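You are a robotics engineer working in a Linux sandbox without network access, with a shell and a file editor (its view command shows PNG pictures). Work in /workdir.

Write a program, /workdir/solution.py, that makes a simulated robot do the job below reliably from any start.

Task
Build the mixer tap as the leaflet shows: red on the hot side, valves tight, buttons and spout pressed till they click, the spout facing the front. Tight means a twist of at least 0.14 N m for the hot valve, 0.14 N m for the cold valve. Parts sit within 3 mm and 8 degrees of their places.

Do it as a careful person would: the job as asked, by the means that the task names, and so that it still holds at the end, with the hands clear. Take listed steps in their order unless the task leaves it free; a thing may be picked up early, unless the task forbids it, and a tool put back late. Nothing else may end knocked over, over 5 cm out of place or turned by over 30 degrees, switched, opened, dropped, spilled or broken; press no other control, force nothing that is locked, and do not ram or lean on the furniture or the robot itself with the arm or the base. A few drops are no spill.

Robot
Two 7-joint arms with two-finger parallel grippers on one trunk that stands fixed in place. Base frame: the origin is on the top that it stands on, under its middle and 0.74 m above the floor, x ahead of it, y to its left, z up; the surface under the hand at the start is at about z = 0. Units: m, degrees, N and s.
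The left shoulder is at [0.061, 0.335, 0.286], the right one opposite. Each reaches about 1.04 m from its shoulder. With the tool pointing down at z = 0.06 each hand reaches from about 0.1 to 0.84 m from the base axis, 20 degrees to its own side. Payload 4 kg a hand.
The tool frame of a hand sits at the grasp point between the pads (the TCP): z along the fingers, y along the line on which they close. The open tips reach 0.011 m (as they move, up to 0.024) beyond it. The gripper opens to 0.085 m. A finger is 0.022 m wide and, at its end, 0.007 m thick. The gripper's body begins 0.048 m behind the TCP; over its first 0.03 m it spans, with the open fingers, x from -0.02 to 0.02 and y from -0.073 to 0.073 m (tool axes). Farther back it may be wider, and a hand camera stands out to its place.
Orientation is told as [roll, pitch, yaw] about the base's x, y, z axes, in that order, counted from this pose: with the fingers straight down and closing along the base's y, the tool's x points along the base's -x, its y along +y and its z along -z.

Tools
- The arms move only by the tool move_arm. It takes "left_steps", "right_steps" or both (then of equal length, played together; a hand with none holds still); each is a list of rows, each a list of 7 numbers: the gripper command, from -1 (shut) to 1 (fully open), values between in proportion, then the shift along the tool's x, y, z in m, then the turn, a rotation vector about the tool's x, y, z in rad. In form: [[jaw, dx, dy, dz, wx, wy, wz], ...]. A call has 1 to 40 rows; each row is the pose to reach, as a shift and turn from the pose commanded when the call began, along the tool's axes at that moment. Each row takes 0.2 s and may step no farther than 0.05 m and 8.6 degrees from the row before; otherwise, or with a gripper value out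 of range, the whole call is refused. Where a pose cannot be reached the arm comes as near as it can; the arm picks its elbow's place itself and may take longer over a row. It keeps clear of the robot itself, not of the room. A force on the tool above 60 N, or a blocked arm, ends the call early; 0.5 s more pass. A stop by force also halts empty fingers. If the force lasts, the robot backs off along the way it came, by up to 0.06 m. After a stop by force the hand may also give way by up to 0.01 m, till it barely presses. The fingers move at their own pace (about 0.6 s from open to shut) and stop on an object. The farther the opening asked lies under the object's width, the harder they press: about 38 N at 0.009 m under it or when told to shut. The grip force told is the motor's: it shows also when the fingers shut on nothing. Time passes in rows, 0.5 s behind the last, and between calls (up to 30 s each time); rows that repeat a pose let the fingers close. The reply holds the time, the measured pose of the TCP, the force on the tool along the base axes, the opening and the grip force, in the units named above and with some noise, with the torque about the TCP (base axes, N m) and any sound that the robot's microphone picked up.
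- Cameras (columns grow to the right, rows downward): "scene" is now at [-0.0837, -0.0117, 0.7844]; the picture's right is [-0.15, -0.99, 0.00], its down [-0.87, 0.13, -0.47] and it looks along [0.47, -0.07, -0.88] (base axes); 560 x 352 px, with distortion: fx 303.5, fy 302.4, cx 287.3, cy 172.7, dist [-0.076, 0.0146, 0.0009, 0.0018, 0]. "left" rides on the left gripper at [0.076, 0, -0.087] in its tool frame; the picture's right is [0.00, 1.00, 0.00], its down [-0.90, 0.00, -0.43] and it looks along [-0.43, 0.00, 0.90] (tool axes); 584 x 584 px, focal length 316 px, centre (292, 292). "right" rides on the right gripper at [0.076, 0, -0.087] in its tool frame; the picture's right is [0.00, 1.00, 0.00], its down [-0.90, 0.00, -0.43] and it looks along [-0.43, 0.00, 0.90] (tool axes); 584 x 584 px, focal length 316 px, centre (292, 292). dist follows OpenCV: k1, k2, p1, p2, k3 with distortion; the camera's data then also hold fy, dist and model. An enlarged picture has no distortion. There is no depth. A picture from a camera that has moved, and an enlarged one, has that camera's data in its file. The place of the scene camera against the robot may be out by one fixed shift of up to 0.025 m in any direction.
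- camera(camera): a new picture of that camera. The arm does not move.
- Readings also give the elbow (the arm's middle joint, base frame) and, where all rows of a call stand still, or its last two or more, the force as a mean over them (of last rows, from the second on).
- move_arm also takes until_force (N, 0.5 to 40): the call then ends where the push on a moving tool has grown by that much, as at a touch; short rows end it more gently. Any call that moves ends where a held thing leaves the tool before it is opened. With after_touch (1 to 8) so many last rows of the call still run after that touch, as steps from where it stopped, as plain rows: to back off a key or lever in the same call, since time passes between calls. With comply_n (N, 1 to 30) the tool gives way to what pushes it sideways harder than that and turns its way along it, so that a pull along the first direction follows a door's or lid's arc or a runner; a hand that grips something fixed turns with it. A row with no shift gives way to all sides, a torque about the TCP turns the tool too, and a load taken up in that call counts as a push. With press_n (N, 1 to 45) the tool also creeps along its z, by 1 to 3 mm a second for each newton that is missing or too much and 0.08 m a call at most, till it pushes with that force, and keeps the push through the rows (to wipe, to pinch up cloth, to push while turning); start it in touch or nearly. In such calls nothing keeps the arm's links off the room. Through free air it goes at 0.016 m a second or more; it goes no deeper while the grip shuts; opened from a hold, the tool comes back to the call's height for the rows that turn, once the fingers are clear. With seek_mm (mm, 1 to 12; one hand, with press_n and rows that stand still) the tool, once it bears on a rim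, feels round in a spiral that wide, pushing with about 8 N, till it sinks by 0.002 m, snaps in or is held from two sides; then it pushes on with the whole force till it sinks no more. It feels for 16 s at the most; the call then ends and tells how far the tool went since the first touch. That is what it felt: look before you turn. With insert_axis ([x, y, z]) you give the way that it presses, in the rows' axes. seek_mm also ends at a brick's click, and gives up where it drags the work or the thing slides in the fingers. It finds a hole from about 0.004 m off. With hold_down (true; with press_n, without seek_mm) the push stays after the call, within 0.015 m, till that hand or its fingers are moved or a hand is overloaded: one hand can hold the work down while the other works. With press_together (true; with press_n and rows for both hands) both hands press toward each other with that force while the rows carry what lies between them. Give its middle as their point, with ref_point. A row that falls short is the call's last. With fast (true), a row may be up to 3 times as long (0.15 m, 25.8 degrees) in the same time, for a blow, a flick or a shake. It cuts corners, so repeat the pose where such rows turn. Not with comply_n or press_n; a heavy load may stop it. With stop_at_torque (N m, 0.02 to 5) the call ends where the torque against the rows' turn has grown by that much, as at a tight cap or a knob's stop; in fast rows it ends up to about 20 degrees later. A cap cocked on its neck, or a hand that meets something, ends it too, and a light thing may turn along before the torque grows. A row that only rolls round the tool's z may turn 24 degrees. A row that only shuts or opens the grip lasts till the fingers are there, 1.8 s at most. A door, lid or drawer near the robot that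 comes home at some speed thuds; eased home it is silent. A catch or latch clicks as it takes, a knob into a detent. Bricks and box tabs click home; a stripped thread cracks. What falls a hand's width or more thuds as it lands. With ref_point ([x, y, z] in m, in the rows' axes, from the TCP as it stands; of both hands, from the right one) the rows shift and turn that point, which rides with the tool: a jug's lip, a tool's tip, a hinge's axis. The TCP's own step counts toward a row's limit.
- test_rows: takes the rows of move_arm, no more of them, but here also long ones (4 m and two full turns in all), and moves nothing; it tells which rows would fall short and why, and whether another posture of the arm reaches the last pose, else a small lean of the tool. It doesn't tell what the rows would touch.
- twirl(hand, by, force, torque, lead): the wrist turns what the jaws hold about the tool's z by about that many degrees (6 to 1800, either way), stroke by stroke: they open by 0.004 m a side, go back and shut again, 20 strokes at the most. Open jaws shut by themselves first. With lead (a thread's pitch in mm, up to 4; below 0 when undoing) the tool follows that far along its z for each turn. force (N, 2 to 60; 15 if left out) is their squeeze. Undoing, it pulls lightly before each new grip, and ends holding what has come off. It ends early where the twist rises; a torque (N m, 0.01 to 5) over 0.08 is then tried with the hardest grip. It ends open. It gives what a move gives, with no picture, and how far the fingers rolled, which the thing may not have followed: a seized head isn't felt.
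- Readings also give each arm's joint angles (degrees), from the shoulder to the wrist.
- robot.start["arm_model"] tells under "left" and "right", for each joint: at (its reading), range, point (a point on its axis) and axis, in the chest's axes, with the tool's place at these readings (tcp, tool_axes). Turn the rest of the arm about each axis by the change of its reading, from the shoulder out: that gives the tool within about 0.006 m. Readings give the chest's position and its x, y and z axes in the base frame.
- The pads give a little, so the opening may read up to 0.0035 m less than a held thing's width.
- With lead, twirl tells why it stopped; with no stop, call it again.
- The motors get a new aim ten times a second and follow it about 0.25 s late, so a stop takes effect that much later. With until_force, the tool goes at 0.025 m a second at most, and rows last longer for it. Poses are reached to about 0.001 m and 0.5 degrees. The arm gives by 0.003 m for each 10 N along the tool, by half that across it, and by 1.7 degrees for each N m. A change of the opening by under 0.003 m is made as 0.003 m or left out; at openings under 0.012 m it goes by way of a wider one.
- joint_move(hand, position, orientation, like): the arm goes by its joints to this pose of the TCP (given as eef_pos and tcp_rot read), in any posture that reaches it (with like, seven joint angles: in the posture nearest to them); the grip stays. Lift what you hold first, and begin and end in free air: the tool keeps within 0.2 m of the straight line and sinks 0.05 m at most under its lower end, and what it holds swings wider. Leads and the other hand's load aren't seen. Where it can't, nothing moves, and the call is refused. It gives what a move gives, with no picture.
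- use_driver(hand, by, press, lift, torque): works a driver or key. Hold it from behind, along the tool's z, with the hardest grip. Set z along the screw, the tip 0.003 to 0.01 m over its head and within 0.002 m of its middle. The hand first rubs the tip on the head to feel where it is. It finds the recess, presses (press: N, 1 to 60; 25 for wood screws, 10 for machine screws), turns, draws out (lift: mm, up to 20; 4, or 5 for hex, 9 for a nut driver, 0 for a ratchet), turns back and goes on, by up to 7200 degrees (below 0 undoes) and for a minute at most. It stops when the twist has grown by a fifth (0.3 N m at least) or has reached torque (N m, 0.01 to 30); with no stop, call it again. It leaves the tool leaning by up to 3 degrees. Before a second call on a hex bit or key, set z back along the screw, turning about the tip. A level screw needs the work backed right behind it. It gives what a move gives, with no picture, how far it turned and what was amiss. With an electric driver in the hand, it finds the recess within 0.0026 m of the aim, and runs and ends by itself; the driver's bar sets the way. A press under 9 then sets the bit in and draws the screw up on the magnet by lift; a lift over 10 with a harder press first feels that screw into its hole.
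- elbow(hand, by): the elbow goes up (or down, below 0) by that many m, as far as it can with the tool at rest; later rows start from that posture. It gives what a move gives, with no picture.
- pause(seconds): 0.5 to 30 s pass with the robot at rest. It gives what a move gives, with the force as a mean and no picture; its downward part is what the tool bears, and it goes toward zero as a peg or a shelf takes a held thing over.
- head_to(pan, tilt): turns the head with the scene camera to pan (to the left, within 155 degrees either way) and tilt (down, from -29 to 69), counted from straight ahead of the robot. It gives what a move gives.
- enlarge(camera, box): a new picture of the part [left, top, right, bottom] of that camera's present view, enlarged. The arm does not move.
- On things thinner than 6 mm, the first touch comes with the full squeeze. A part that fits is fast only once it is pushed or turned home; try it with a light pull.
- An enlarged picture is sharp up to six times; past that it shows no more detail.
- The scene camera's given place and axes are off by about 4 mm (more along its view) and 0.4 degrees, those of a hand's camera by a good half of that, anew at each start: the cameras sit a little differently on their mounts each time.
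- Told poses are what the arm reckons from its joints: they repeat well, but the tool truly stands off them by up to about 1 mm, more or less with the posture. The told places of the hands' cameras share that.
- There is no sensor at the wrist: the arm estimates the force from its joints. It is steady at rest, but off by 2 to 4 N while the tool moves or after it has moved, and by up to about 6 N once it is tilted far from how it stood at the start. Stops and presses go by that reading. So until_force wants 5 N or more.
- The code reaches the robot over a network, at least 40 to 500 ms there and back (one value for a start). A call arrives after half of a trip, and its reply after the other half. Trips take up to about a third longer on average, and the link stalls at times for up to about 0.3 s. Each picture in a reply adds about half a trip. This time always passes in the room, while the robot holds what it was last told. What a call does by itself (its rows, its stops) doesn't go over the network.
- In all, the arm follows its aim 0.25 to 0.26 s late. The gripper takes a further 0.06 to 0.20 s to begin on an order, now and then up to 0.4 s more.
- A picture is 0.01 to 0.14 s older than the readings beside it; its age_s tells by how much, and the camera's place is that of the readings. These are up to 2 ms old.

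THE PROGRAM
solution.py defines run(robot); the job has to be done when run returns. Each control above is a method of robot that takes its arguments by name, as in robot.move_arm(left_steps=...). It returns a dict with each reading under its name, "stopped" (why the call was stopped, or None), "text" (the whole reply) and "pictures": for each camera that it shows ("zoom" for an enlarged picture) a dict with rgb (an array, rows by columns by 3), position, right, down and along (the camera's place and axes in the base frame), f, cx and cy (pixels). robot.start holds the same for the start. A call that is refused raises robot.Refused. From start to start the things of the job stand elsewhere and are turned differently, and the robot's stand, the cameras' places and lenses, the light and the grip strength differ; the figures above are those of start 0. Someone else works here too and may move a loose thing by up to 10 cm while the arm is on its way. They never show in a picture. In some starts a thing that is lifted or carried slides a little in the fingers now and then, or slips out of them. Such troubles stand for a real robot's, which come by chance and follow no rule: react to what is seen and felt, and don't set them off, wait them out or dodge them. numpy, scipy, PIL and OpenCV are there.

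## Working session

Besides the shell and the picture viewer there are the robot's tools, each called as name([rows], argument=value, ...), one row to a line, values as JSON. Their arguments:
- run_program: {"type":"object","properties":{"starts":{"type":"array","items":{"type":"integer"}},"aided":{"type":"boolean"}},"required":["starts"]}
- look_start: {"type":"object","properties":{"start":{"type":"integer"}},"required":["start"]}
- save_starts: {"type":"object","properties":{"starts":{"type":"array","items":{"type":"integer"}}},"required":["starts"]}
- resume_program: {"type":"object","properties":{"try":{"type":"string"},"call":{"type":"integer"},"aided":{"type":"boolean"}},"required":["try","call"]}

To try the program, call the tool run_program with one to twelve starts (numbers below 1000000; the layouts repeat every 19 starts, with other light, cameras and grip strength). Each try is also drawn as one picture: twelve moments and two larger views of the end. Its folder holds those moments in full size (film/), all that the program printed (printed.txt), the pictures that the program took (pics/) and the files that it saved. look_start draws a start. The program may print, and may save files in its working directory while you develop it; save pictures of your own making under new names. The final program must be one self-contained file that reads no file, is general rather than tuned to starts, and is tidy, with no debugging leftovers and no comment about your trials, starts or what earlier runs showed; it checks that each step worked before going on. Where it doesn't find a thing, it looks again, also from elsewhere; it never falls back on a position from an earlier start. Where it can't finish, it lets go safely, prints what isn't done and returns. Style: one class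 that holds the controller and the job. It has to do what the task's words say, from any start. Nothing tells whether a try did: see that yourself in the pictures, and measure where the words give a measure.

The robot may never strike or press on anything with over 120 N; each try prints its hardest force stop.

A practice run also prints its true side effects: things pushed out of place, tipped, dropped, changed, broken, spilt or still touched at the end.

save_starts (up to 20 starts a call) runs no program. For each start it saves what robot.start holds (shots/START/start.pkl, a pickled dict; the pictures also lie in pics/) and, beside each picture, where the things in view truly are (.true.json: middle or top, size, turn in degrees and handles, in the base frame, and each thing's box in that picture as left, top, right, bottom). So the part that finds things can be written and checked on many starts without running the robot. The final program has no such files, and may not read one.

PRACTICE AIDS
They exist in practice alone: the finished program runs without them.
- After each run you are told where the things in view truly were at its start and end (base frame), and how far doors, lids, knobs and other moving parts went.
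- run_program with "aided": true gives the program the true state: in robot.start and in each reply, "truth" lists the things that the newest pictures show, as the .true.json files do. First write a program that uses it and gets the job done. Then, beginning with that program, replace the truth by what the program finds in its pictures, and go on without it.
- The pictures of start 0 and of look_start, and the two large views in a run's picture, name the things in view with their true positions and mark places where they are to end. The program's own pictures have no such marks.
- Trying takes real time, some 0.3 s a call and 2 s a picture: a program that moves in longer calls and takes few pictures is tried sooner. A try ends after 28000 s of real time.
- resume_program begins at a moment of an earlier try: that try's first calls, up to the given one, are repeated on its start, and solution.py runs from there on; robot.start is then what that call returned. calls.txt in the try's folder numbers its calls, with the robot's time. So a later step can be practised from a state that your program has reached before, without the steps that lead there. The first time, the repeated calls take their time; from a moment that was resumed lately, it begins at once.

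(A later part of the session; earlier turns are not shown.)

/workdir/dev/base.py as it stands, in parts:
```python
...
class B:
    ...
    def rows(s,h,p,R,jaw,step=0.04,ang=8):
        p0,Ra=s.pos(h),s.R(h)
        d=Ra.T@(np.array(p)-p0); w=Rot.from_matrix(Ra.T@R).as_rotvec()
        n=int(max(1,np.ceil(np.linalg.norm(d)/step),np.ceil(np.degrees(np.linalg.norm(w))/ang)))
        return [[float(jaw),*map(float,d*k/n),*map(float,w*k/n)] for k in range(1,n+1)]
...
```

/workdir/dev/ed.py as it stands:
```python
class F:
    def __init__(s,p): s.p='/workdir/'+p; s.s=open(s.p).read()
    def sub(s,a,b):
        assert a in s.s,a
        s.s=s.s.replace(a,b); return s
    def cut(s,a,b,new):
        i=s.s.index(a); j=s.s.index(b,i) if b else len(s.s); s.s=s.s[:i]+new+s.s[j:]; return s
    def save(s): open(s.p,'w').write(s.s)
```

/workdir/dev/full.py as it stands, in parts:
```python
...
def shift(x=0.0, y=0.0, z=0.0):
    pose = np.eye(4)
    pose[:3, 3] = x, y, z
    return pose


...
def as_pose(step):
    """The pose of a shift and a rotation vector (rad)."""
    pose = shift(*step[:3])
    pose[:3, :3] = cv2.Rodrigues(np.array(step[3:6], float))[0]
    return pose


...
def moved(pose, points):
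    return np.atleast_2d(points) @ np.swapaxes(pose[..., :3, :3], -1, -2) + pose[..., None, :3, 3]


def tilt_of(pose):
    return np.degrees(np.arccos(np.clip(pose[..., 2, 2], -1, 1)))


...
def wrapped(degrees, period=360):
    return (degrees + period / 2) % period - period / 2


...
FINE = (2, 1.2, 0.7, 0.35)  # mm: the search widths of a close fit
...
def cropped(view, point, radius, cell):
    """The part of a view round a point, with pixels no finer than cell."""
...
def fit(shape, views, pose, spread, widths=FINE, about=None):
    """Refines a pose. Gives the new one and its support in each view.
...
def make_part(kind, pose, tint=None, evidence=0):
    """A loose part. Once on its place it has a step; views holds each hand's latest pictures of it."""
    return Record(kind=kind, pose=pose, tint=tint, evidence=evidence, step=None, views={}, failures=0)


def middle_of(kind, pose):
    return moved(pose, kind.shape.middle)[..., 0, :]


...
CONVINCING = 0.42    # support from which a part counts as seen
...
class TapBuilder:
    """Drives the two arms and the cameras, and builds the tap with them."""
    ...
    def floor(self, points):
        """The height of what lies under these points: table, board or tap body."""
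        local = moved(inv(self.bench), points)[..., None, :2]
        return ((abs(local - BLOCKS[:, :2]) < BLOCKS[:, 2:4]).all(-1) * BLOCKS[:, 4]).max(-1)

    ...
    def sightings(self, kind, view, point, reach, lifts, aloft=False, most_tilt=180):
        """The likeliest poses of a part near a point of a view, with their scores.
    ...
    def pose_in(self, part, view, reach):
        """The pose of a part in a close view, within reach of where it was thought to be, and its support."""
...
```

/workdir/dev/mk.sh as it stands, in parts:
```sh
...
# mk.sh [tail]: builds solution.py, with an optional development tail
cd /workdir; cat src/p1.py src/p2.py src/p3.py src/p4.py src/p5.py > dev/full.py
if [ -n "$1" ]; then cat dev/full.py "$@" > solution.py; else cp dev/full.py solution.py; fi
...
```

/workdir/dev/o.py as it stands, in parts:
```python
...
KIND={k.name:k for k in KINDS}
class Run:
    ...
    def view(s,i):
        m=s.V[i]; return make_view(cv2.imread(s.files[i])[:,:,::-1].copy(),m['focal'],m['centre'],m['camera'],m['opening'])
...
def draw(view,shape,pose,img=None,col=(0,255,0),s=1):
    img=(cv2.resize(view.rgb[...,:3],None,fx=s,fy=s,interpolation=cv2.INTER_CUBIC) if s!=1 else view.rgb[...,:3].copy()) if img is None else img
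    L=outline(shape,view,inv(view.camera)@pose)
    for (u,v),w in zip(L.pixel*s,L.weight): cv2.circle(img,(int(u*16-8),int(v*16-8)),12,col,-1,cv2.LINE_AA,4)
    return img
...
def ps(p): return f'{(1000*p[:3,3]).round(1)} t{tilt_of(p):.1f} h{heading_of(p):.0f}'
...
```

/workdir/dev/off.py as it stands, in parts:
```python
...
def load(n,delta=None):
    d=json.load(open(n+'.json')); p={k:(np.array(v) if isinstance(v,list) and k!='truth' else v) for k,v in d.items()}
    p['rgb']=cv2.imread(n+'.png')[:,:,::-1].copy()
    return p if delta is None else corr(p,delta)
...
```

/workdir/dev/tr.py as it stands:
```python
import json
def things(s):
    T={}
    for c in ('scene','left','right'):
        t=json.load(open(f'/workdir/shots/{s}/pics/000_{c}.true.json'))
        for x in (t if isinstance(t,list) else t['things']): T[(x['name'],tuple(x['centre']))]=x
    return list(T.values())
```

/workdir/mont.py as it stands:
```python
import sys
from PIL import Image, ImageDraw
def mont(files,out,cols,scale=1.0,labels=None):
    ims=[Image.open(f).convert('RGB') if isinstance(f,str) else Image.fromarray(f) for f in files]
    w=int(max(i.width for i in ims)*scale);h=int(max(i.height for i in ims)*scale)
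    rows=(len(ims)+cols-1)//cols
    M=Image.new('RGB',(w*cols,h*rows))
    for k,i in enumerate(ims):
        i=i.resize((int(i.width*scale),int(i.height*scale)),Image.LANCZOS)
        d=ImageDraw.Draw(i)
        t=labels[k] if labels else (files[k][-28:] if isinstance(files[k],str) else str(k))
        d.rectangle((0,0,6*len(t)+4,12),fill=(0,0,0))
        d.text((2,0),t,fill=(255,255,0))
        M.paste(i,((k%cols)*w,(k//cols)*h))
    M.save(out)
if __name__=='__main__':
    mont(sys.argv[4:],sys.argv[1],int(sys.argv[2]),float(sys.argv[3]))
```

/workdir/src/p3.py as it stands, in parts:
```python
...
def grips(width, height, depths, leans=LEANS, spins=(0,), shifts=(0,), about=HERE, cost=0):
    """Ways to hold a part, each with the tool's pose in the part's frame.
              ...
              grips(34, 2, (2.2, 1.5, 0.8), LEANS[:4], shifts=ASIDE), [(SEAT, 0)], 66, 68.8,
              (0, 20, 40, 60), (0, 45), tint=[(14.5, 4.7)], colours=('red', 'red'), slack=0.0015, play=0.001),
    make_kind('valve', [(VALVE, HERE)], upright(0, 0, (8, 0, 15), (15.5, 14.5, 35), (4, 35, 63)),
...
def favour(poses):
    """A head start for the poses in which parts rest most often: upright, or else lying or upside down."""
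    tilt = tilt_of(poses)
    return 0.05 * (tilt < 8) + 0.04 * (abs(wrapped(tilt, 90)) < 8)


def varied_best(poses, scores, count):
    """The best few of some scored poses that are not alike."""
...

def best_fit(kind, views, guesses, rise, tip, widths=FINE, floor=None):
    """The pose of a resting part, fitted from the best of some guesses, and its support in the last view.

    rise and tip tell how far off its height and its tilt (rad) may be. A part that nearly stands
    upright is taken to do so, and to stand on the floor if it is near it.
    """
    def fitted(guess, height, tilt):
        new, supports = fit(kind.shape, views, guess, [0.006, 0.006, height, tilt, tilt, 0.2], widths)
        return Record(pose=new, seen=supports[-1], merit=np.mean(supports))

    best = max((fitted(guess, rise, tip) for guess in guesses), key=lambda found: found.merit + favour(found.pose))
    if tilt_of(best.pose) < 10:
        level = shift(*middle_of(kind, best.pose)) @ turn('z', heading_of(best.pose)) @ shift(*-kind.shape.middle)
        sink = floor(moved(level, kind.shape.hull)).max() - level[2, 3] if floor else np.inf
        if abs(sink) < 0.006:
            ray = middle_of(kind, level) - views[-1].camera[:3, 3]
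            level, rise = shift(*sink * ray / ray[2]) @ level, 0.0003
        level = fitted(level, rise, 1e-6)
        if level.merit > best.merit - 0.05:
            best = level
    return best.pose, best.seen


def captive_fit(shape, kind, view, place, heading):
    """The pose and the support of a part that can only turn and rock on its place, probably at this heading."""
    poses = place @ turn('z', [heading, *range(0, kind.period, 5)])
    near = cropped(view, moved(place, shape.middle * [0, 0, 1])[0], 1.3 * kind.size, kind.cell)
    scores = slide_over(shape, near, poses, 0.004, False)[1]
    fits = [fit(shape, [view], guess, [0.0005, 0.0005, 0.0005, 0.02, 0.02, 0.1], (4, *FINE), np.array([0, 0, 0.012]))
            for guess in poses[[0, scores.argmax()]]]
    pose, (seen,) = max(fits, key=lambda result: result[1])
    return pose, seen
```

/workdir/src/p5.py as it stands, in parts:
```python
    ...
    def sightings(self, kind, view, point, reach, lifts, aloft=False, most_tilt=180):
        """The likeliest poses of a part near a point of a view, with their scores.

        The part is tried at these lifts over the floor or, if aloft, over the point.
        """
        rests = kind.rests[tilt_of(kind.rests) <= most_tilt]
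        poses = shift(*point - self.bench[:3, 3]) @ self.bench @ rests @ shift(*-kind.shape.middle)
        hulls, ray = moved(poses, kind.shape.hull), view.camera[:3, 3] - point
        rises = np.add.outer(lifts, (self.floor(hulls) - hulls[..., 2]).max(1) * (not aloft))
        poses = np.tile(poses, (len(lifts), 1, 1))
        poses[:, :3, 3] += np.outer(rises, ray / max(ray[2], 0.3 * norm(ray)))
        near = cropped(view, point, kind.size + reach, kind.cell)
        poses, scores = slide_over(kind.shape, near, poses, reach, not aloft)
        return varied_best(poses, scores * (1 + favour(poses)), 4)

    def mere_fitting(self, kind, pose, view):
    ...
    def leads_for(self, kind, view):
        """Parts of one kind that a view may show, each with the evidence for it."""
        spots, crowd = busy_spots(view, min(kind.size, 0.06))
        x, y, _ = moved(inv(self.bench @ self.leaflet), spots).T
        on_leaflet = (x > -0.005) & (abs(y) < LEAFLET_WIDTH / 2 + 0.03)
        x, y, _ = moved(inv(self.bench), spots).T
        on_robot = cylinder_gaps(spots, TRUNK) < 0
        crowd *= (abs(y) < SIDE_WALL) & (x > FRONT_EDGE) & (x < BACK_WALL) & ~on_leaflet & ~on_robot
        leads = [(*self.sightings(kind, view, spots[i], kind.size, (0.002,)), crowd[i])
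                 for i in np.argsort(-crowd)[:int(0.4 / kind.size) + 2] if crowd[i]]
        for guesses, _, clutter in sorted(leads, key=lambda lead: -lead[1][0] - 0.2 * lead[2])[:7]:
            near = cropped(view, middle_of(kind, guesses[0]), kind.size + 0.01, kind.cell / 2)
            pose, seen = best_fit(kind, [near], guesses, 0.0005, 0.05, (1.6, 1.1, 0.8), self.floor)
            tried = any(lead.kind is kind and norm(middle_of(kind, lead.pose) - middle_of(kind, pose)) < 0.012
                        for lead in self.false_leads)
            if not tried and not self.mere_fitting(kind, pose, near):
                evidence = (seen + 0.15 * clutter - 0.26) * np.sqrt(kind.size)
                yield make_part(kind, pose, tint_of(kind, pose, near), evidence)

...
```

```bash
cd /workdir; grep -v '^        feel' runs/023_start4/log.txt | sed -n '/DROP hot button/,$p' | grep -v 'look#.*x[23]' | cut -c1-170 | head -100
```

```text
DROP hot button at [ 76.7 159.4 140.3] tilt 69
[ 827.8 c392 cpu88]     heard: thud
hot button: it was dropped on purpose
[ 827.8 c392 cpu88] dump 4 insert < install < install < attempt
[ 830.5 c394 cpu88] == hot button
[ 833.9 c402 cpu92] search
[ 842.4 c405 cpu93] search
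[ 849.9 c409 cpu94] search
[ 856.8 c413 cpu95] search
[ 863.2 c417 cpu96] search
[ 870.0 c421 cpu97] search
[ 876.6 c425 cpu97] search
[ 882.9 c429 cpu98] search
[ 889.2 c433 cpu99] search
[ 895.6 c437 cpu100] search
      look#144x1 button seen 0.65 [340.5 171.5  11.9] t0.0 h-0 | err [ 1.5  0.5 -0.1] true tilt 180 yaw -152.0
      look#145x1 button seen 0.63 [340.8 171.5  11.9] t0.0 h-0 | err [ 1.8  0.5 -0.1] true tilt 180 yaw -152.0
[ 909.8 c446 cpu100] grasped button left lean 0 cost 0.0 opening 0.0208 tool [340.8 171.4  38. ] t0.1 h-0
      hold#146 moved 9.2 seen [0.46, 0.5, 0.57, 0.58, 0.53] d [-1.1  0.2  0.9] tilt 38.2 spin -1.7 | err [ 2.   1.3 -1. ] true tilt 179 yaw -152.0
      hold#147 moved 2.3 seen [0.51, 0.39, 0.43, 0.4, 0.41] d [-1.3 -0.4 -1.6] tilt 1.6 spin -0.0 | err [ 1.8  1.  -3.1] true tilt 141 yaw -110.0
      place#148 [0.58] [0.9 0.4]
      gap 26.6 [24.1 15. ] [-0.5, 1.0, -1.4]
      hold#149 moved 12.8 seen [0.42, 0.36, 0.4, 0.45, 0.51] d [-4.4  0.3  3.7] tilt 38.5 spin 0.9 | err [ 2.4  2.  -9.5] true tilt 140 yaw -109.0
      gap -0.6 [-0.3 -0. ] [0.9, 2.8, 0.6]
[ 927.9 c460 cpu101]      {'press_n': 20} went [-1.5 -1.7 -7.1] 0.1 [-0.28, 0.1, 0.19]
[ 930.5 c461 cpu101]      {'press_n': 28} went [ 0.  -0.2 -0.1] 0.2 [-0.16, 0.11, 0.19]
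[ 933.1 c462 cpu101]      {'press_n': 36} went [ 0.1 -0.2 -0.1] 0.1 [-0.05, 0.09, 0.21]
hot button: it does not click in
[ 935.5 c464 cpu101] dump 5 press < fasten < install < install < attempt
[ 938.5 c465 cpu101] == hot button
      hold#150 moved 12.6 seen [0.2, 0.35, 0.37, 0.56, 0.37] d [ 5.5  0.5 -4.6] tilt 29.8 spin -0.7 | err [ 1.4  3.1 -3.1] true tilt 143 yaw -106.0
      hold#151 moved 2.4 seen [0.66, 0.65, 0.6, 0.64, 0.5] d [ 1.2 -0.3 -1.9] tilt 0.5 spin -0.0 | err [ 0.2  0.7 -2.4] true tilt 173 yaw -112.0
      place#152 [0.68] [0.3 0.1]
      gap 27.5 [25.4 15.7] [-0.3, 1.2, -0.9]
      hold#153 moved 1.2 seen [0.58, 0.6, 0.61, 0.58, 0.3] d [-0.9  0.2  0.5] tilt 0.3 spin -0.0 | err [ 0.8  1.8 -3.1] true tilt 174 yaw -112.0
      gap 2.2 [-0.2  0.5] [-1.5, 1.4, 0.3]
[ 951.5 c477 cpu101]      {'press_n': 20} went [ 0.1 -0.1 -0.2] 0.4 [-0.05, -0.05, 0.06]
[ 954.1 c478 cpu101]      {'press_n': 28} went [ 0.3  0.  -1.1] 0.1 [0.0, 0.07, 0.02]
[ 956.8 c479 cpu101]      {'press_n': 36} went [ 0.1 -0.1 -0.1] 0.2 [0.08, 0.14, 0.03]
hot button: it does not click in
[ 959.0 c481 cpu101] dump 5 press < fasten < install < install < attempt
[ 975.5 c488 cpu101] == hot button
      look#154x1 button seen 0.86 [342.7 171.1  21.4] t176.8 h5 | err [ 0.1  0.1 -2.6] true tilt 180 yaw -142.0
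      look#155x1 button seen 0.84 [343.  171.3  22.8] t179.2 h168 | err [ 0.   0.2 -1.2] true tilt 180 yaw -142.0
[ 992.8 c497 cpu107] grasped button left lean 180 cost 178.0 opening 0.0208 tool [348.1 170.   39.5] t1.8 h-15
      hold#156 moved 0.9 seen [0.69, 0.56, 0.44, 0.68, 0.6] d [ 0.2  0.8 -0.2] tilt 1.0 spin 0.0 | err [-0.5  1.3 -1.1] true tilt 180 yaw -143.0
[ 995.9 c500 cpu107] set_down
      hold#157 moved 0.6 seen [0.68, 0.54, 0.63, 0.5, 0.67] d [-0.1 -0.3 -0.4] tilt 0.5 spin -0.0 | err [-0.7  0.5 -0.4] true tilt 177 yaw -97.0
      gap 128.1 [30.6 17.7] [1.8, 1.9, 0.0]
      look#158x1 button seen 0.87 [416.2 210.2  21.9] t177.2 h42 | err [-0.5  1.3 -2.1] true tilt 180 yaw -106.0
      look#159x1 button seen 0.85 [415.6 209.6  24.6] t179.3 h-26 | err [-1.5  0.6  0.6] true tilt 180 yaw -106.0
[1031.2 c516 cpu115] grasped button left lean 180 cost 160.0 opening 0.0208 tool [416.2 210.4  38.2] t2.6 h45
      hold#160 moved 0.8 seen [0.61, 0.41, 0.46, 0.44, 0.53] d [ 0.1  0.2 -0.6] tilt 1.1 spin 0.0 | err [-0.2  0.8  0.3] true tilt 180 yaw -106.0
[1034.3 c519 cpu115] set_down
      hold#161 moved 1.1 seen [0.59, 0.52, 0.46, 0.44, 0.61] d [-0.1  1.1  0.2] tilt 0.2 spin 0.0 | err [-1.2  1.7 -0.5] true tilt 178 yaw -106.0
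      gap 128.1 [23.1 26. ] [-0.6, 2.0, -0.9]
      look#162x1 button seen 0.87 [416.7 209.2  22. ] t176.4 h49 | err [ 0.   1.4 -2. ] true tilt 180 yaw -106.0
      look#163x1 button seen 0.85 [416.8 209.   23.4] t179.5 h-179 | err [-0.2  1.1 -0.6] true tilt 180 yaw -106.0
[1068.3 c535 cpu120] grasped button left lean 180 cost 160.0 opening 0.0208 tool [415.9 209.4  39.1] t2.2 h45
      hold#164 moved 1.1 seen [0.61, 0.62, 0.44, 0.47, 0.43] d [ 0.1  1.  -0.1] tilt 0.9 spin 0.0 | err [-0.8  0.9 -0.5] true tilt 180 yaw -106.0
[1071.4 c538 cpu120] set_down
      hold#165 moved 0.4 seen [0.6, 0.59, 0.57, 0.61, 0.62] d [-0.2 -0.2 -0.1] tilt 0.3 spin 0.0 | err [-0.   0.2 -0.9] true tilt 178 yaw -105.0
      gap 128.5 [25.3 24.4] [-0.5, 2.1, -1.0]
hot button: it does not come to lie so that it can be fitted
[1087.9 c545 cpu121] dump 4 fetch < install < install < attempt
[1087.9 c545 cpu121] == hot button
      look#166x1 button seen 0.85 [415.2 207.7  25.1] t173.1 h62 | err [-0.2  0.1  1.1] true tilt 180 yaw -106.0
      look#167x1 button seen 0.82 [416.8 209.6  23.5] t179.4 h97 | err [ 0.8  1.6 -0.5] true tilt 180 yaw -106.0
      look#168x1 button seen 0.87 [415.2 208.7  23.7] t178.7 h7 | err [-0.6  0.7 -0.3] true tilt 180 yaw -106.0
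[1171.9 c566 cpu164] grasped button left lean 180 cost 160.0 opening 0.0208 tool [414.9 208.3  38.9] t1.4 h120
      hold#169 moved 0.7 seen [0.62, 0.63, 0.6, 0.65, 0.63] d [ 0.4  0.3 -0.4] tilt 0.7 spin -0.0 | err [-1.  -0.1  0.4] true tilt 180 yaw -106.0
[1175.0 c569 cpu164] set_down
      hold#170 moved 0.5 seen [0.62, 0.62, 0.63, 0.65, 0.5] d [-0.1 -0.2 -0.5] tilt 0.1 spin 0.0 | err [-0.6  0.6  0.4] true tilt 179 yaw -106.0
      gap 128.3 [-17.3  30.8] [0.7, 1.3, -1.1]
      look#171x1 button seen 0.87 [410.  208.5  23.1] t175.9 h-145 | err [-1.1  0.9 -0.9] true tilt 180 yaw -106.0
      look#172x1 button seen 0.90 [410.  208.2  23.9] t179.3 h-75 | err [-0.9  0.2 -0.1] true tilt 180 yaw -106.0
      look#173x1 button seen 0.86 [410.2 208.2  23.9] t178.8 h20 | err [-0.7  0.2 -0.1] true tilt 180 yaw -106.0
[1222.8 c587 cpu183] grasped button left lean 180 cost 135.0 opening 0.0208 tool [410.3 208.2  37.1] t1.0 h120
      hold#174 moved 1.1 seen [0.64, 0.65, 0.6, 0.61, 0.6] d [ 0.3  0.3 -0.9] tilt 0.4 spin -0.0 | err [-1.7  0.4 -0.5] true tilt 180 yaw -106.0
[1226.0 c590 cpu183] set_down
      hold#175 moved 1.1 seen [0.62, 0.6, 0.5, 0.5, 0.61] d [ 0.4 -0.5  0.8] tilt 0.5 spin -0.0 | err [-1.  -0.3 -0.8] true tilt 180 yaw -106.0
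      gap 127.1 [-16.7  29.9] [0.7, 0.9, -0.5]
      look#176x1 button seen 0.89 [414.5 210.5  22.2] t175.6 h-93 | err [-0.8  0.8 -1.8] true tilt 180 yaw -106.0
      look#177x1 button seen 0.84 [414.6 210.8  23.4] t179.2 h45 | err [-0.3  0.8 -0.6] true tilt 180 yaw -106.0
      look#178x1 button seen 0.82 [414.8 208.4  23. ] t179.5 h77 | err [-0.3 -1.6 -1. ] true tilt 180 yaw -106.0
hot button: there is no way to grasp it
[1309.9 c612 cpu221] dump 5 take < fetch < install < install < attempt
[1309.9 c612 cpu221] == hot button
[1322.2 c622 cpu223] search
      look#186x1 button seen 0.87 [389.6 254.4  24.1] t178.7 h-168 | err [-0.4  0.2  0.1] true tilt 180 yaw -107.0
      look#187x1 button seen 0.83 [389.8 251.8  24.7] t178.9 h137 | err [-0.3 -2.3  0.7] true tilt 180 yaw -107.0
hot button: there is no way to grasp it
[1399.7 c637 cpu258] dump 5 take < fetch < install < install < attempt
[1399.7 c637 cpu258] == hot button
[1409.8 c646 cpu261] search
      look#195x1 button seen 0.88 [365.  298.3  24.7] t179.1 h173 | err [0.  1.2 0.7] true tilt 180 yaw -112.0
      look#196x1 button seen 0.84 [364.1 296.7  23.8] t179.5 h91 | err [-1.  -0.4 -0.2] true tilt 180 yaw -112.0
      look#197x1 button seen 0.83 [364.5 297.5  22.7] t178.6 h159 | err [-0.4  0.6 -1.3] true tilt 180 yaw -112.0
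      look#198x1 button seen 0.81 [364.9 297.6  23.6] t178.1 h165 | err [-0.   0.8 -0.4] true tilt 180 yaw -112.0
[1498.4 c669 cpu303] grasped button left lean 180 cost 160.0 opening 0.0208 tool [364.9 296.7  38.7] t0.3 h-135
```

```bash
cd /workdir/dev; export OPENBLAS_NUM_THREADS=1; cat > lv.py <<'E'
# replays the first look of each locate on a loose part that does not stand upright (and a few that do)
import sys; A=sys.argv[1:]
exec(open('/workdir/dev/o.py').read())
class R: start=pickle.load(open('/workdir/shots/0/start.pkl','rb'))
b=TapBuilder(R); N=bad=0; E=[]; t0=time.time()
for d in sorted(sum((glob.glob('/workdir/runs/'+g) for g in A[0].split(',')),[]))[int(A[1])::2]:
    n=d.split('/')[-1]; r=Run(n); last=None
    for e in r.log['events']:
        if e[0]!='locate' or e[4]: continue
        i,k=e[1],KIND[e[2]]
        if i>=len(r.V) or r.V[i]['who']!='locate' or not r.V[i]['truth']: continue
        m=r.V[i]; mid=middle_of(k,e[3]); T=[t for t in m['truth'] if k.name==t['name'].split()[-1]]
        if not T: continue
        t=min(T,key=lambda t:norm(mid-t['centre']))
        if norm(mid-t['centre'])>0.03 or k.name=='spout' or (t['tilt']<5 and i%3): continue
        b.bench=m['bench']; p=make_part(k,e[3]); v=cropped(r.view(i),mid,k.size+0.03,k.cell/3)
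        pose,seen=b.pose_in(p,v,0.03); err=middle_of(k,pose)-t['centre']; dt=abs(tilt_of(pose)-t['tilt'])
        if k.name=='washer': dt=min(dt,abs(180-tilt_of(pose)-t['tilt']))
        N+=1
        if dt>12 or norm(err)>0.005 or seen<CONVINCING: bad+=1; print(n,i,k.name,'true',t['tilt'],'got %.0f seen %.2f'%(tilt_of(pose),seen),(1000*err).round(1),flush=True)
        else: E.append([k.name,t['tilt']>5,*(1000*abs(err)),dt])
print('N',N,'bad',bad,'time',round((time.time()-t0)/N,2))
for k in KIND:
    for o in (False,True):
        X=np.array([e[2:] for e in E if e[0]==k and e[1]==o])
        if len(X): print('  ',k,o,len(X),X.mean(0),X.max(0))
E
(python3 lv.py '020*,023*' 0 > /tmp/l0 & python3 lv.py '020*,023*' 1 > /tmp/l1; wait); cat /tmp/l0 /tmp/l1
```

```text
020_start17 39 washer true 90 got 24 seen 0.32 [-13.8  34.1  19.3]
020_start17 78 washer true 90 got 42 seen 0.24 [ 1.5  1.1 -3.8]
020_start17 81 washer true 90 got 42 seen 0.34 [-7.5 -0.2 13.6]
020_start17 83 washer true 90 got 63 seen 0.22 [23.4 -8.1 -1.6]
020_start17 104 washer true 90 got 46 seen 0.21 [ 2.6  5.1 -5.6]
020_start17 106 washer true 90 got 55 seen 0.32 [ 3.6 -1.9 -6.3]
020_start17 108 washer true 90 got 0 seen 0.20 [-16.9  -5.5  11. ]
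020_start17 152 washer true 90 got 41 seen 0.26 [ 1.3  1.1 -2.9]
020_start17 155 washer true 90 got 71 seen 0.29 [ 3.9  3.  -1.8]
020_start17 157 washer true 90 got 60 seen 0.22 [-2.4  0.8  5.1]
020_start17 160 washer true 90 got 66 seen 0.19 [0.9 0.6 1. ]
020_start17 181 washer true 90 got 56 seen 0.22 [-0.   4.8 -4.7]
020_start17 183 washer true 90 got 68 seen 0.35 [ 7.5 -1.9 -1.9]
020_start17 186 washer true 90 got 27 seen 0.37 [ 31.6  20.5 -10.1]
020_start17 202 washer true 90 got 24 seen 0.34 [-13.7  34.4  19.5]
020_start17 246 washer true 90 got 75 seen 0.25 [-2.  -1.8  8.3]
020_start17 249 washer true 90 got 46 seen 0.32 [ 5.7  9.3 -4.6]
020_start17 250 washer true 90 got 8 seen 0.23 [-6.9 41.4 -9. ]
020_start17 253 washer true 90 got 56 seen 0.38 [-12.8  32.7   2.8]
020_start17 298 washer true 90 got 51 seen 0.26 [2.5 1.2 0.2]
020_start17 301 washer true 90 got 72 seen 0.29 [ 4.   3.  -1.8]
023_start17 204 button true 180 got 0 seen 0.70 [ 1.5 -0.9 -0.1]
023_start35 50 cover true 90 got 0 seen 0.26 [0.8 4.  8. ]
023_start5 51 valve true 93 got 9 seen 0.82 [-27.3  -2.2  -5.9]
023_start5 53 valve true 93 got 92 seen 0.69 [-2.5  4.3  3. ]
023_start5 56 valve true 94 got 93 seen 0.67 [2.6 2.7 8.4]
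023_start5 122 handle true 180 got 0 seen 0.59 [-0.   0.5  0. ]
023_start5 139 handle true 180 got 0 seen 0.59 [-0.4  0.7  0. ]
023_start5 143 handle true 180 got 0 seen 0.56 [-0.4  1.1  0. ]
023_start5 147 handle true 180 got 0 seen 0.59 [ 0.1  0.7 -1. ]
023_start5 154 handle true 180 got 1 seen 0.61 [-0.1  0.4 -0. ]
023_start5 158 handle true 180 got 0 seen 0.56 [-0.7  1.2  0. ]
023_start7 57 valve true 83 got 94 seen 0.48 [-7.1 -3.9 15.7]
N 181 bad 33 time 0.35
   washer False 19 [0.62 0.73 0.02 0.  ] [1.29 1.39 0.04 0.  ]
   washer True 4 [0.89 0.64 0.46 0.36] [1.14 1.08 1.41 1.45]
   valve False 10 [0.52 0.71 0.31 0.16] [0.85 1.32 2.16 1.61]
   valve True 6 [0.56 0.54 1.63 1.2 ] [1.31 1.49 3.14 3.79]
   cover False 4 [0.98 0.74 1.53 2.76] [2.53 1.33 2.57 6.05]
   cover True 48 [0.5  0.77 0.7  0.74] [1.62 1.89 2.88 4.6 ]
   handle False 1 [0.02 0.77 0.02 0.  ] [0.02 0.77 0.02 0.  ]
   handle True 27 [0.52 0.9  0.66 0.59] [2.64 2.12 2.21 1.23]
   button False 4 [0.59 0.79 0.07 0.  ] [1.09 1.   0.08 0.  ]
   button True 24 [0.72 0.37 1.63 2.51] [1.08 1.24 4.82 6.88]
   ring False 1 [0.29 0.36 0.02 0.  ] [0.29 0.36 0.02 0.  ]
020_start5 129 handle true 180 got 0 seen 0.62 [-0.9  1.   0. ]
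020_start5 264 handle true 180 got 0 seen 0.61 [-0.9  0.9 -0. ]
023_start18 258 handle true 180 got 0 seen 0.62 [ 0.9 -0.1  0. ]
023_start4 144 button true 180 got 0 seen 0.65 [ 1.5  0.5 -0.1]
023_start4 145 button true 180 got 0 seen 0.63 [ 1.8  0.5 -0.1]
023_start6 61 washer true 90 got 69 seen 0.34 [ 6.4 -0.8 -2.7]
023_start6 63 washer true 90 got 43 seen 0.37 [1.  0.6 0.7]
023_start6 64 washer true 90 got 65 seen 0.29 [6.  2.1 4.9]
023_start6 67 washer true 90 got 58 seen 0.35 [0.8 1.2 0.5]
023_start6 68 washer true 90 got 65 seen 0.54 [-1.2  1.2  0.2]
023_start6 69 washer true 90 got 45 seen 0.21 [ 24.4 -21.4  -6. ]
023_start6 125 washer true 90 got 68 seen 0.35 [ 6.2 -1.  -1.8]
023_start6 127 washer true 90 got 44 seen 0.35 [0.5 0.9 0.9]
023_start6 128 washer true 90 got 38 seen 0.33 [6.5 2.4 6.3]
023_start6 129 washer true 90 got 43 seen 0.37 [1.  0.6 0.7]
023_start6 130 washer true 90 got 52 seen 0.65 [0.3 1.6 0.7]
023_start6 131 washer true 90 got 72 seen 0.30 [-1.4  0.1 -0.4]
023_start6 132 washer true 90 got 37 seen 0.35 [4.1 1.2 0.7]
023_start6 133 washer true 90 got 60 seen 0.30 [3.4 1.3 3.9]
023_start6 177 washer true 90 got 58 seen 0.30 [2.1 1.5 7.2]
023_start6 221 washer true 90 got 65 seen 0.30 [0.5 0.9 3.3]
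N 153 bad 21 time 0.36
   washer False 16 [0.84 0.59 0.02 0.  ] [1.97 1.04 0.04 0.  ]
   washer True 3 [1.49 0.34 0.03 0.  ] [1.52 0.59 0.04 0.  ]
   valve False 12 [0.77 0.58 0.11 0.  ] [2.05 1.09 0.13 0.  ]
   valve True 23 [0.58 0.62 1.17 2.31] [1.97 1.57 3.44 4.65]
   cover False 7 [0.81 0.76 0.56 0.35] [1.63 1.14 1.24 1.26]
   cover True 18 [0.67 0.62 0.5  1.09] [1.73 1.83 1.27 4.04]
   handle False 4 [0.48 0.75 0.02 0.  ] [0.74 1.01 0.04 0.  ]
   handle True 22 [0.76 0.69 0.51 0.82] [1.39 1.36 1.38 1.35]
   button False 4 [0.5  0.42 0.08 0.  ] [1.11 0.83 0.09 0.  ]
   button True 22 [0.55 0.79 1.02 2.04] [1.73 2.3  3.42 6.86]
   ring False 1 [0.07 0.22 0.04 0.  ] [0.07 0.22 0.04 0.  ]
```

```bash
cd /workdir/dev; export OPENBLAS_NUM_THREADS=1; cat > e1.py <<'E'
from ed import F
f=F('src/p3.py')
f.sub("(0, 20, 40, 60), (0, 45), tint=[(14.5, 4.7)], colours=('red', 'red'), slack=0.0015, play=0.001),",
"""(0, 20, 40, 65, 90), (0, 45), tint=[(14.5, 4.7), (14.5, -0.7), (17.5, 2)], colours=('red', 'red'),
              slack=0.0015, play=0.001, rough_grips=grips(34, 2, (6,), (45, 65, 90, 115))),""")
f.cut('def best_fit(','def captive_fit(','''def best_fit(kind, views, guesses, rise, tip, widths=FINE, floor=None):
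    """The pose of a resting part, fitted from the best of some guesses, and its support in the last view.

    rise and tip tell how far off its height and its tilt (rad) may be. A part that nearly stands
    upright or on its head is taken to do so, and one that is near the floor to rest on it.
    """
    def fitted(guess, height, tilt):
        new, supports = fit(kind.shape, views, guess, [0.006, 0.006, height, tilt, tilt, 0.2], widths)
        return Record(pose=new, seen=supports[-1], merit=np.mean(supports))

    best = max((fitted(guess, rise, tip) for guess in guesses), key=lambda found: found.merit + favour(found.pose))
    pose, middle = best.pose, middle_of(kind, best.pose)
    if abs(wrapped(tilt_of(pose), 180)) < 10:
        righting = as_pose(np.r_[middle, np.cross(pose[:3, 2], [0, 0, np.sign(pose[2, 2])])])
        pose, tip = righting @ shift(*-middle) @ pose, 1e-6
    hull = moved(pose, kind.shape.hull)
    foot = hull[:, 2].min()
    sink = floor(hull[hull[:, 2] < foot + 0.002]).max() - foot if floor else np.inf
    if abs(sink) < 0.006:
        ray = middle - views[-1].camera[:3, 3]
        pose, rise = shift(*sink * ray / ray[2]) @ pose, 0.0003
    settled = fitted(pose, rise, tip)
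    best = settled if settled.merit > best.merit - 0.05 else best
    return best.pose, best.seen


''')
f.save()
f=F('src/p5.py')
f.sub('''        return varied_best(poses, scores * (1 + favour(poses)), 4)
''','''        stance = np.digitize(tilt_of(poses), (50, 130))
        picks = [varied_best(poses[stance == i], scores[stance == i], count) for i, count in enumerate((3, 2, 1))]
        return tuple(map(np.concatenate, zip(*picks)))
''')
f.sub("return varied_best" if 0 else "key=lambda lead: -lead[1][0] - 0.2 * lead[2]","key=lambda lead: -lead[1].max() - 0.2 * lead[2]")
f.sub("stance = np.digitize(tilt_of(poses), (50, 130))","stance, scores = np.digitize(tilt_of(poses), (50, 130)), scores * (1 + favour(poses))")
f.sub("""The likeliest poses of a part near a point of a view, with their scores.""","""The likeliest poses (standing, lying, on its head) of a part near a point of a view, with their scores.""")
f.save()
E
python3 e1.py; (python3 lv.py '020*,023*' 0 > /tmp/l0 & python3 lv.py '020*,023*' 1 > /tmp/l1; wait); cat /tmp/l0 /tmp/l1
```

```text
020_start17 39 washer true 90 got 31 seen 0.33 [-16.6  36.7  17.7]
020_start17 78 washer true 90 got 83 seen 0.25 [ 1.5  0.9 -0.1]
020_start17 81 washer true 90 got 47 seen 0.35 [-6.5 -0.5 12. ]
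020_start17 83 washer true 90 got 0 seen 0.19 [-17.   -5.7  10.9]
020_start17 104 washer true 90 got 68 seen 0.29 [-11.6  32.7   3.8]
020_start17 106 washer true 90 got 30 seen 0.49 [-10.5  38.9  -5.3]
020_start17 108 washer true 90 got 0 seen 0.20 [-16.8  -5.5  10.9]
020_start17 152 washer true 90 got 83 seen 0.26 [1.4 1.  0. ]
020_start17 155 washer true 90 got 43 seen 0.31 [-5.4  2.8 16.7]
020_start17 157 washer true 90 got 90 seen 0.33 [ 0.2 -0.6  0. ]
020_start17 160 washer true 90 got 91 seen 0.22 [9.7 5.  6.6]
020_start17 181 washer true 90 got 63 seen 0.22 [ 1.5  2.6 -2.2]
020_start17 183 washer true 90 got 30 seen 0.49 [-10.4  39.1  -5.5]
020_start17 186 washer true 90 got 28 seen 0.37 [32.  19.8 -8. ]
020_start17 202 washer true 90 got 33 seen 0.34 [-16.   36.1  17.5]
020_start17 246 washer true 90 got 90 seen 0.32 [ 0.3  0.5 -0. ]
020_start17 250 washer true 90 got 99 seen 0.25 [8.8 6.3 5.4]
020_start17 253 washer true 90 got 80 seen 0.43 [-14.   23.    8.1]
020_start17 298 washer true 90 got 83 seen 0.26 [ 1.3  0.7 -0.2]
020_start17 301 washer true 90 got 21 seen 0.30 [-8.4  3.7 19.7]
023_start35 64 cover true 90 got 85 seen 0.62 [ 4.8 -1.   2.9]
023_start5 51 valve true 93 got 9 seen 0.82 [-27.3  -2.2  -5.9]
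023_start5 53 valve true 93 got 92 seen 0.69 [-2.5  4.3  3. ]
023_start5 122 handle true 180 got 0 seen 0.59 [-0.   0.5  0. ]
023_start5 139 handle true 180 got 0 seen 0.59 [-0.4  0.7  0. ]
023_start5 143 handle true 180 got 0 seen 0.56 [-0.4  1.1  0. ]
023_start5 147 handle true 180 got 0 seen 0.59 [ 0.1  0.7 -1. ]
023_start5 154 handle true 180 got 1 seen 0.61 [-0.1  0.4 -0. ]
023_start5 158 handle true 180 got 0 seen 0.56 [-0.7  1.2  0. ]
023_start7 57 valve true 83 got 90 seen 0.51 [-5.9 -3.1 14.2]
N 181 bad 30 time 0.39
   washer False 19 [0.63 0.74 0.08 0.  ] [1.24 1.35 0.11 0.  ]
   washer True 5 [0.66 0.59 0.32 0.33] [1.17 1.11 1.41 1.45]
   valve False 10 [0.52 0.71 0.31 0.16] [0.85 1.32 2.16 1.61]
   valve True 7 [0.58 0.91 0.4  1.89] [1.63 1.33 0.91 4.55]
   cover False 4 [0.79 0.74 1.38 2.16] [1.77 1.33 2.57 5.01]
   cover True 48 [1.04 1.05 1.11 0.64] [2.65 1.92 2.23 2.57]
   handle False 1 [0.02 0.77 0.02 0.  ] [0.02 0.77 0.02 0.  ]
   handle True 27 [0.5  0.89 0.29 0.22] [2.05 2.1  0.94 1.2 ]
   button False 4 [0.59 0.79 0.07 0.  ] [1.09 1.   0.08 0.  ]
   button True 25 [0.52 0.31 0.02 0.  ] [0.96 0.66 0.05 0.02]
   ring False 1 [0.29 0.36 0.02 0.  ] [0.29 0.36 0.02 0.  ]
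020_start5 129 handle true 180 got 0 seen 0.62 [-0.9  1.   0. ]
020_start5 264 handle true 180 got 0 seen 0.61 [-0.9  0.9 -0. ]
023_start18 258 handle true 180 got 0 seen 0.62 [ 0.9 -0.1  0. ]
023_start4 144 button true 180 got 0 seen 0.65 [ 1.5  0.5 -0.1]
023_start4 145 button true 180 got 0 seen 0.63 [ 1.8  0.5 -0.1]
023_start6 61 washer true 90 got 69 seen 0.33 [ 6.4 -0.6 -0.7]
023_start6 64 washer true 90 got 37 seen 0.30 [6.2 2.4 4.8]
023_start6 69 washer true 90 got 95 seen 0.17 [14.2  2.  -0.1]
023_start6 125 washer true 90 got 69 seen 0.34 [ 6.1 -0.8 -0.7]
023_start6 133 washer true 90 got 59 seen 0.30 [ 4.   0.6 -2.5]
023_start6 177 washer true 90 got 58 seen 0.30 [2.6 1.2 4.2]
023_start6 221 washer true 90 got 59 seen 0.29 [2.3 1.2 5.3]
N 153 bad 12 time 0.4
   washer False 16 [0.84 0.6  0.08 0.  ] [1.97 0.99 0.11 0.  ]
   washer True 12 [0.56 0.54 0.02 0.16] [1.53 0.97 0.08 0.44]
   valve False 12 [0.77 0.58 0.11 0.  ] [2.05 1.09 0.13 0.  ]
   valve True 23 [0.69 0.58 0.56 2.39] [2.   1.77 1.42 4.63]
   cover False 7 [0.81 0.76 0.56 0.35] [1.63 1.14 1.24 1.26]
   cover True 18 [0.6  0.65 0.48 1.34] [1.45 1.84 1.48 7.06]
   handle False 4 [0.48 0.75 0.02 0.  ] [0.74 1.01 0.04 0.  ]
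   handle True 22 [0.7  0.6  0.1  0.21] [1.44 1.14 0.54 1.4 ]
   button False 4 [0.5  0.42 0.08 0.  ] [1.11 0.83 0.09 0.  ]
   button True 22 [0.53 0.76 0.02 0.  ] [1.21 2.31 0.06 0.02]
   ring False 1 [0.07 0.22 0.04 0.  ] [0.07 0.22 0.04 0.  ]
```

```bash
cd /workdir/dev; export OPENBLAS_NUM_THREADS=1; cat > a1.py <<'E'
import sys; A=sys.argv[1:]
exec(open('/workdir/dev/o.py').read())
class R: start=pickle.load(open('/workdir/shots/0/start.pkl','rb'))
b=TapBuilder(R); rows=[]
for a in A:
    n,i=a.split(':'); i=int(i); r=Run(n); e=[e for e in r.log['events'] if e[0]=='locate' and e[1]<=i][-1]; k=KIND[e[2]]; m=r.V[i]; b.bench=m['bench']
    mid=middle_of(k,e[3]); v=cropped(r.view(i),mid,k.size+0.03,k.cell/3); print(a,ps(e[3]))
    g,s=b.sightings(k,v,mid,0.03,(0,0.005,0.01),e[3][2,3]>0.04,180); out=[]
    for p,sc in zip(g,s):
        P,seen=best_fit(k,[v],[p],0.004,0.2,floor=b.floor); print('  ',ps(p),round(sc,2),'->',ps(P),round(seen,2))
        t=min([t for t in m['truth'] if k.name==t['name'].split()[-1]],key=lambda t:norm(mid-t['centre']))
        w=cropped(v,np.array(t['centre']),k.size*1.1,k.cell/3); out.append(cv2.resize(draw(w,k.shape,P,s=2),(260,260)))
    rows.append(np.hstack((out+[0*out[0]]*6)[:6]))
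save(np.vstack(rows),'a')
E
python3 a1.py 023_start5:122 023_start4:144 020_start17:157 023_start6:61
```

```text
023_start5:122 [333.1 275.4  32. ] t179.4 h-146
   [335.1 274.9  12. ] t0.0 h45 0.6 -> [335.  275.5  12. ] t0.0 h44 0.59
   [334.5 274.   17. ] t0.0 h45 0.59 -> [335.  275.5  12. ] t0.0 h44 0.59
   [330.8 275.4  14.5] t15.0 h45 0.57 -> [335.  275.5  12. ] t0.0 h44 0.59
   [336.  276.5  30. ] t180.0 h0 0.61 -> [334.9 275.4  30. ] t180.0 h-152 0.63
023_start4:144 [337.5 172.6  12. ] t0.0 h-0
   [316.1 176.1  12. ] t0.0 h-0 1.06 -> [317.5 179.3  11.3] t3.6 h-0 0.41
   [312.1 177.7  26.2] t25.0 h-135 0.96 -> [312.7 180.4  29.7] t26.7 h-134 0.57
   [312.6 173.8  22. ] t0.0 h-0 0.95 -> [311.4 171.3  28.5] t18.4 h-1 0.54
   [307.3 173.8  32.5] t90.0 h-0 0.64 -> [312.2 172.9  27.3] t108.2 h18 0.36
   [306.6 175.9  32.5] t90.0 h20 0.62 -> [308.  176.2  34.4] t103.7 h17 0.33
   [312.7 178.1  34. ] t180.0 h170 0.91 -> [313.1 177.7  33.6] t180.0 h-129 0.45
020_start17:157 [302.2 182.2  29.6] t24.3 h-160
   [296.8 180.9  32.5] t40.0 h42 0.32 -> [299.8 181.7  30.5] t67.1 h40 0.19
   [315.8 180.6  32.5] t40.0 h127 0.31 -> [314.1 181.1  34.6] t36.3 h129 0.22
   [327.6 175.2  22.5] t40.0 h127 0.3 -> [326.9 174.3  23.3] t45.8 h127 0.22
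   [300.7 183.8  34. ] t90.0 h-152 0.37 -> [303.  182.2  29. ] t89.8 h-156 0.33
   [297.2 182.   34. ] t90.0 h28 0.37 -> [299.2 180.5  29. ] t90.5 h24 0.29
023_start6:61 [ 350.1 -432.1   12.4] t38.7 h152
   [ 353.7 -429.5   20.5] t40.0 h-169 0.43 -> [ 355.9 -429.9   14. ] t57.1 h-170 0.28
   [ 353.8 -430.6   15.5] t40.0 h-169 0.43 -> [ 355.9 -429.9   13.8] t56.9 h-171 0.29
   [ 353.9 -431.7   10.5] t40.0 h-169 0.42 -> [ 355.9 -430.    13.7] t56.7 h-171 0.29
   [ 354.1 -429.3   20.2] t65.0 h15 0.49 -> [ 355.5 -431.9   15.7] t68.6 h12 0.33
   [ 354.3 -430.3   15.2] t65.0 h15 0.47 -> [ 355.5 -432.    15.6] t68.6 h12 0.33
```

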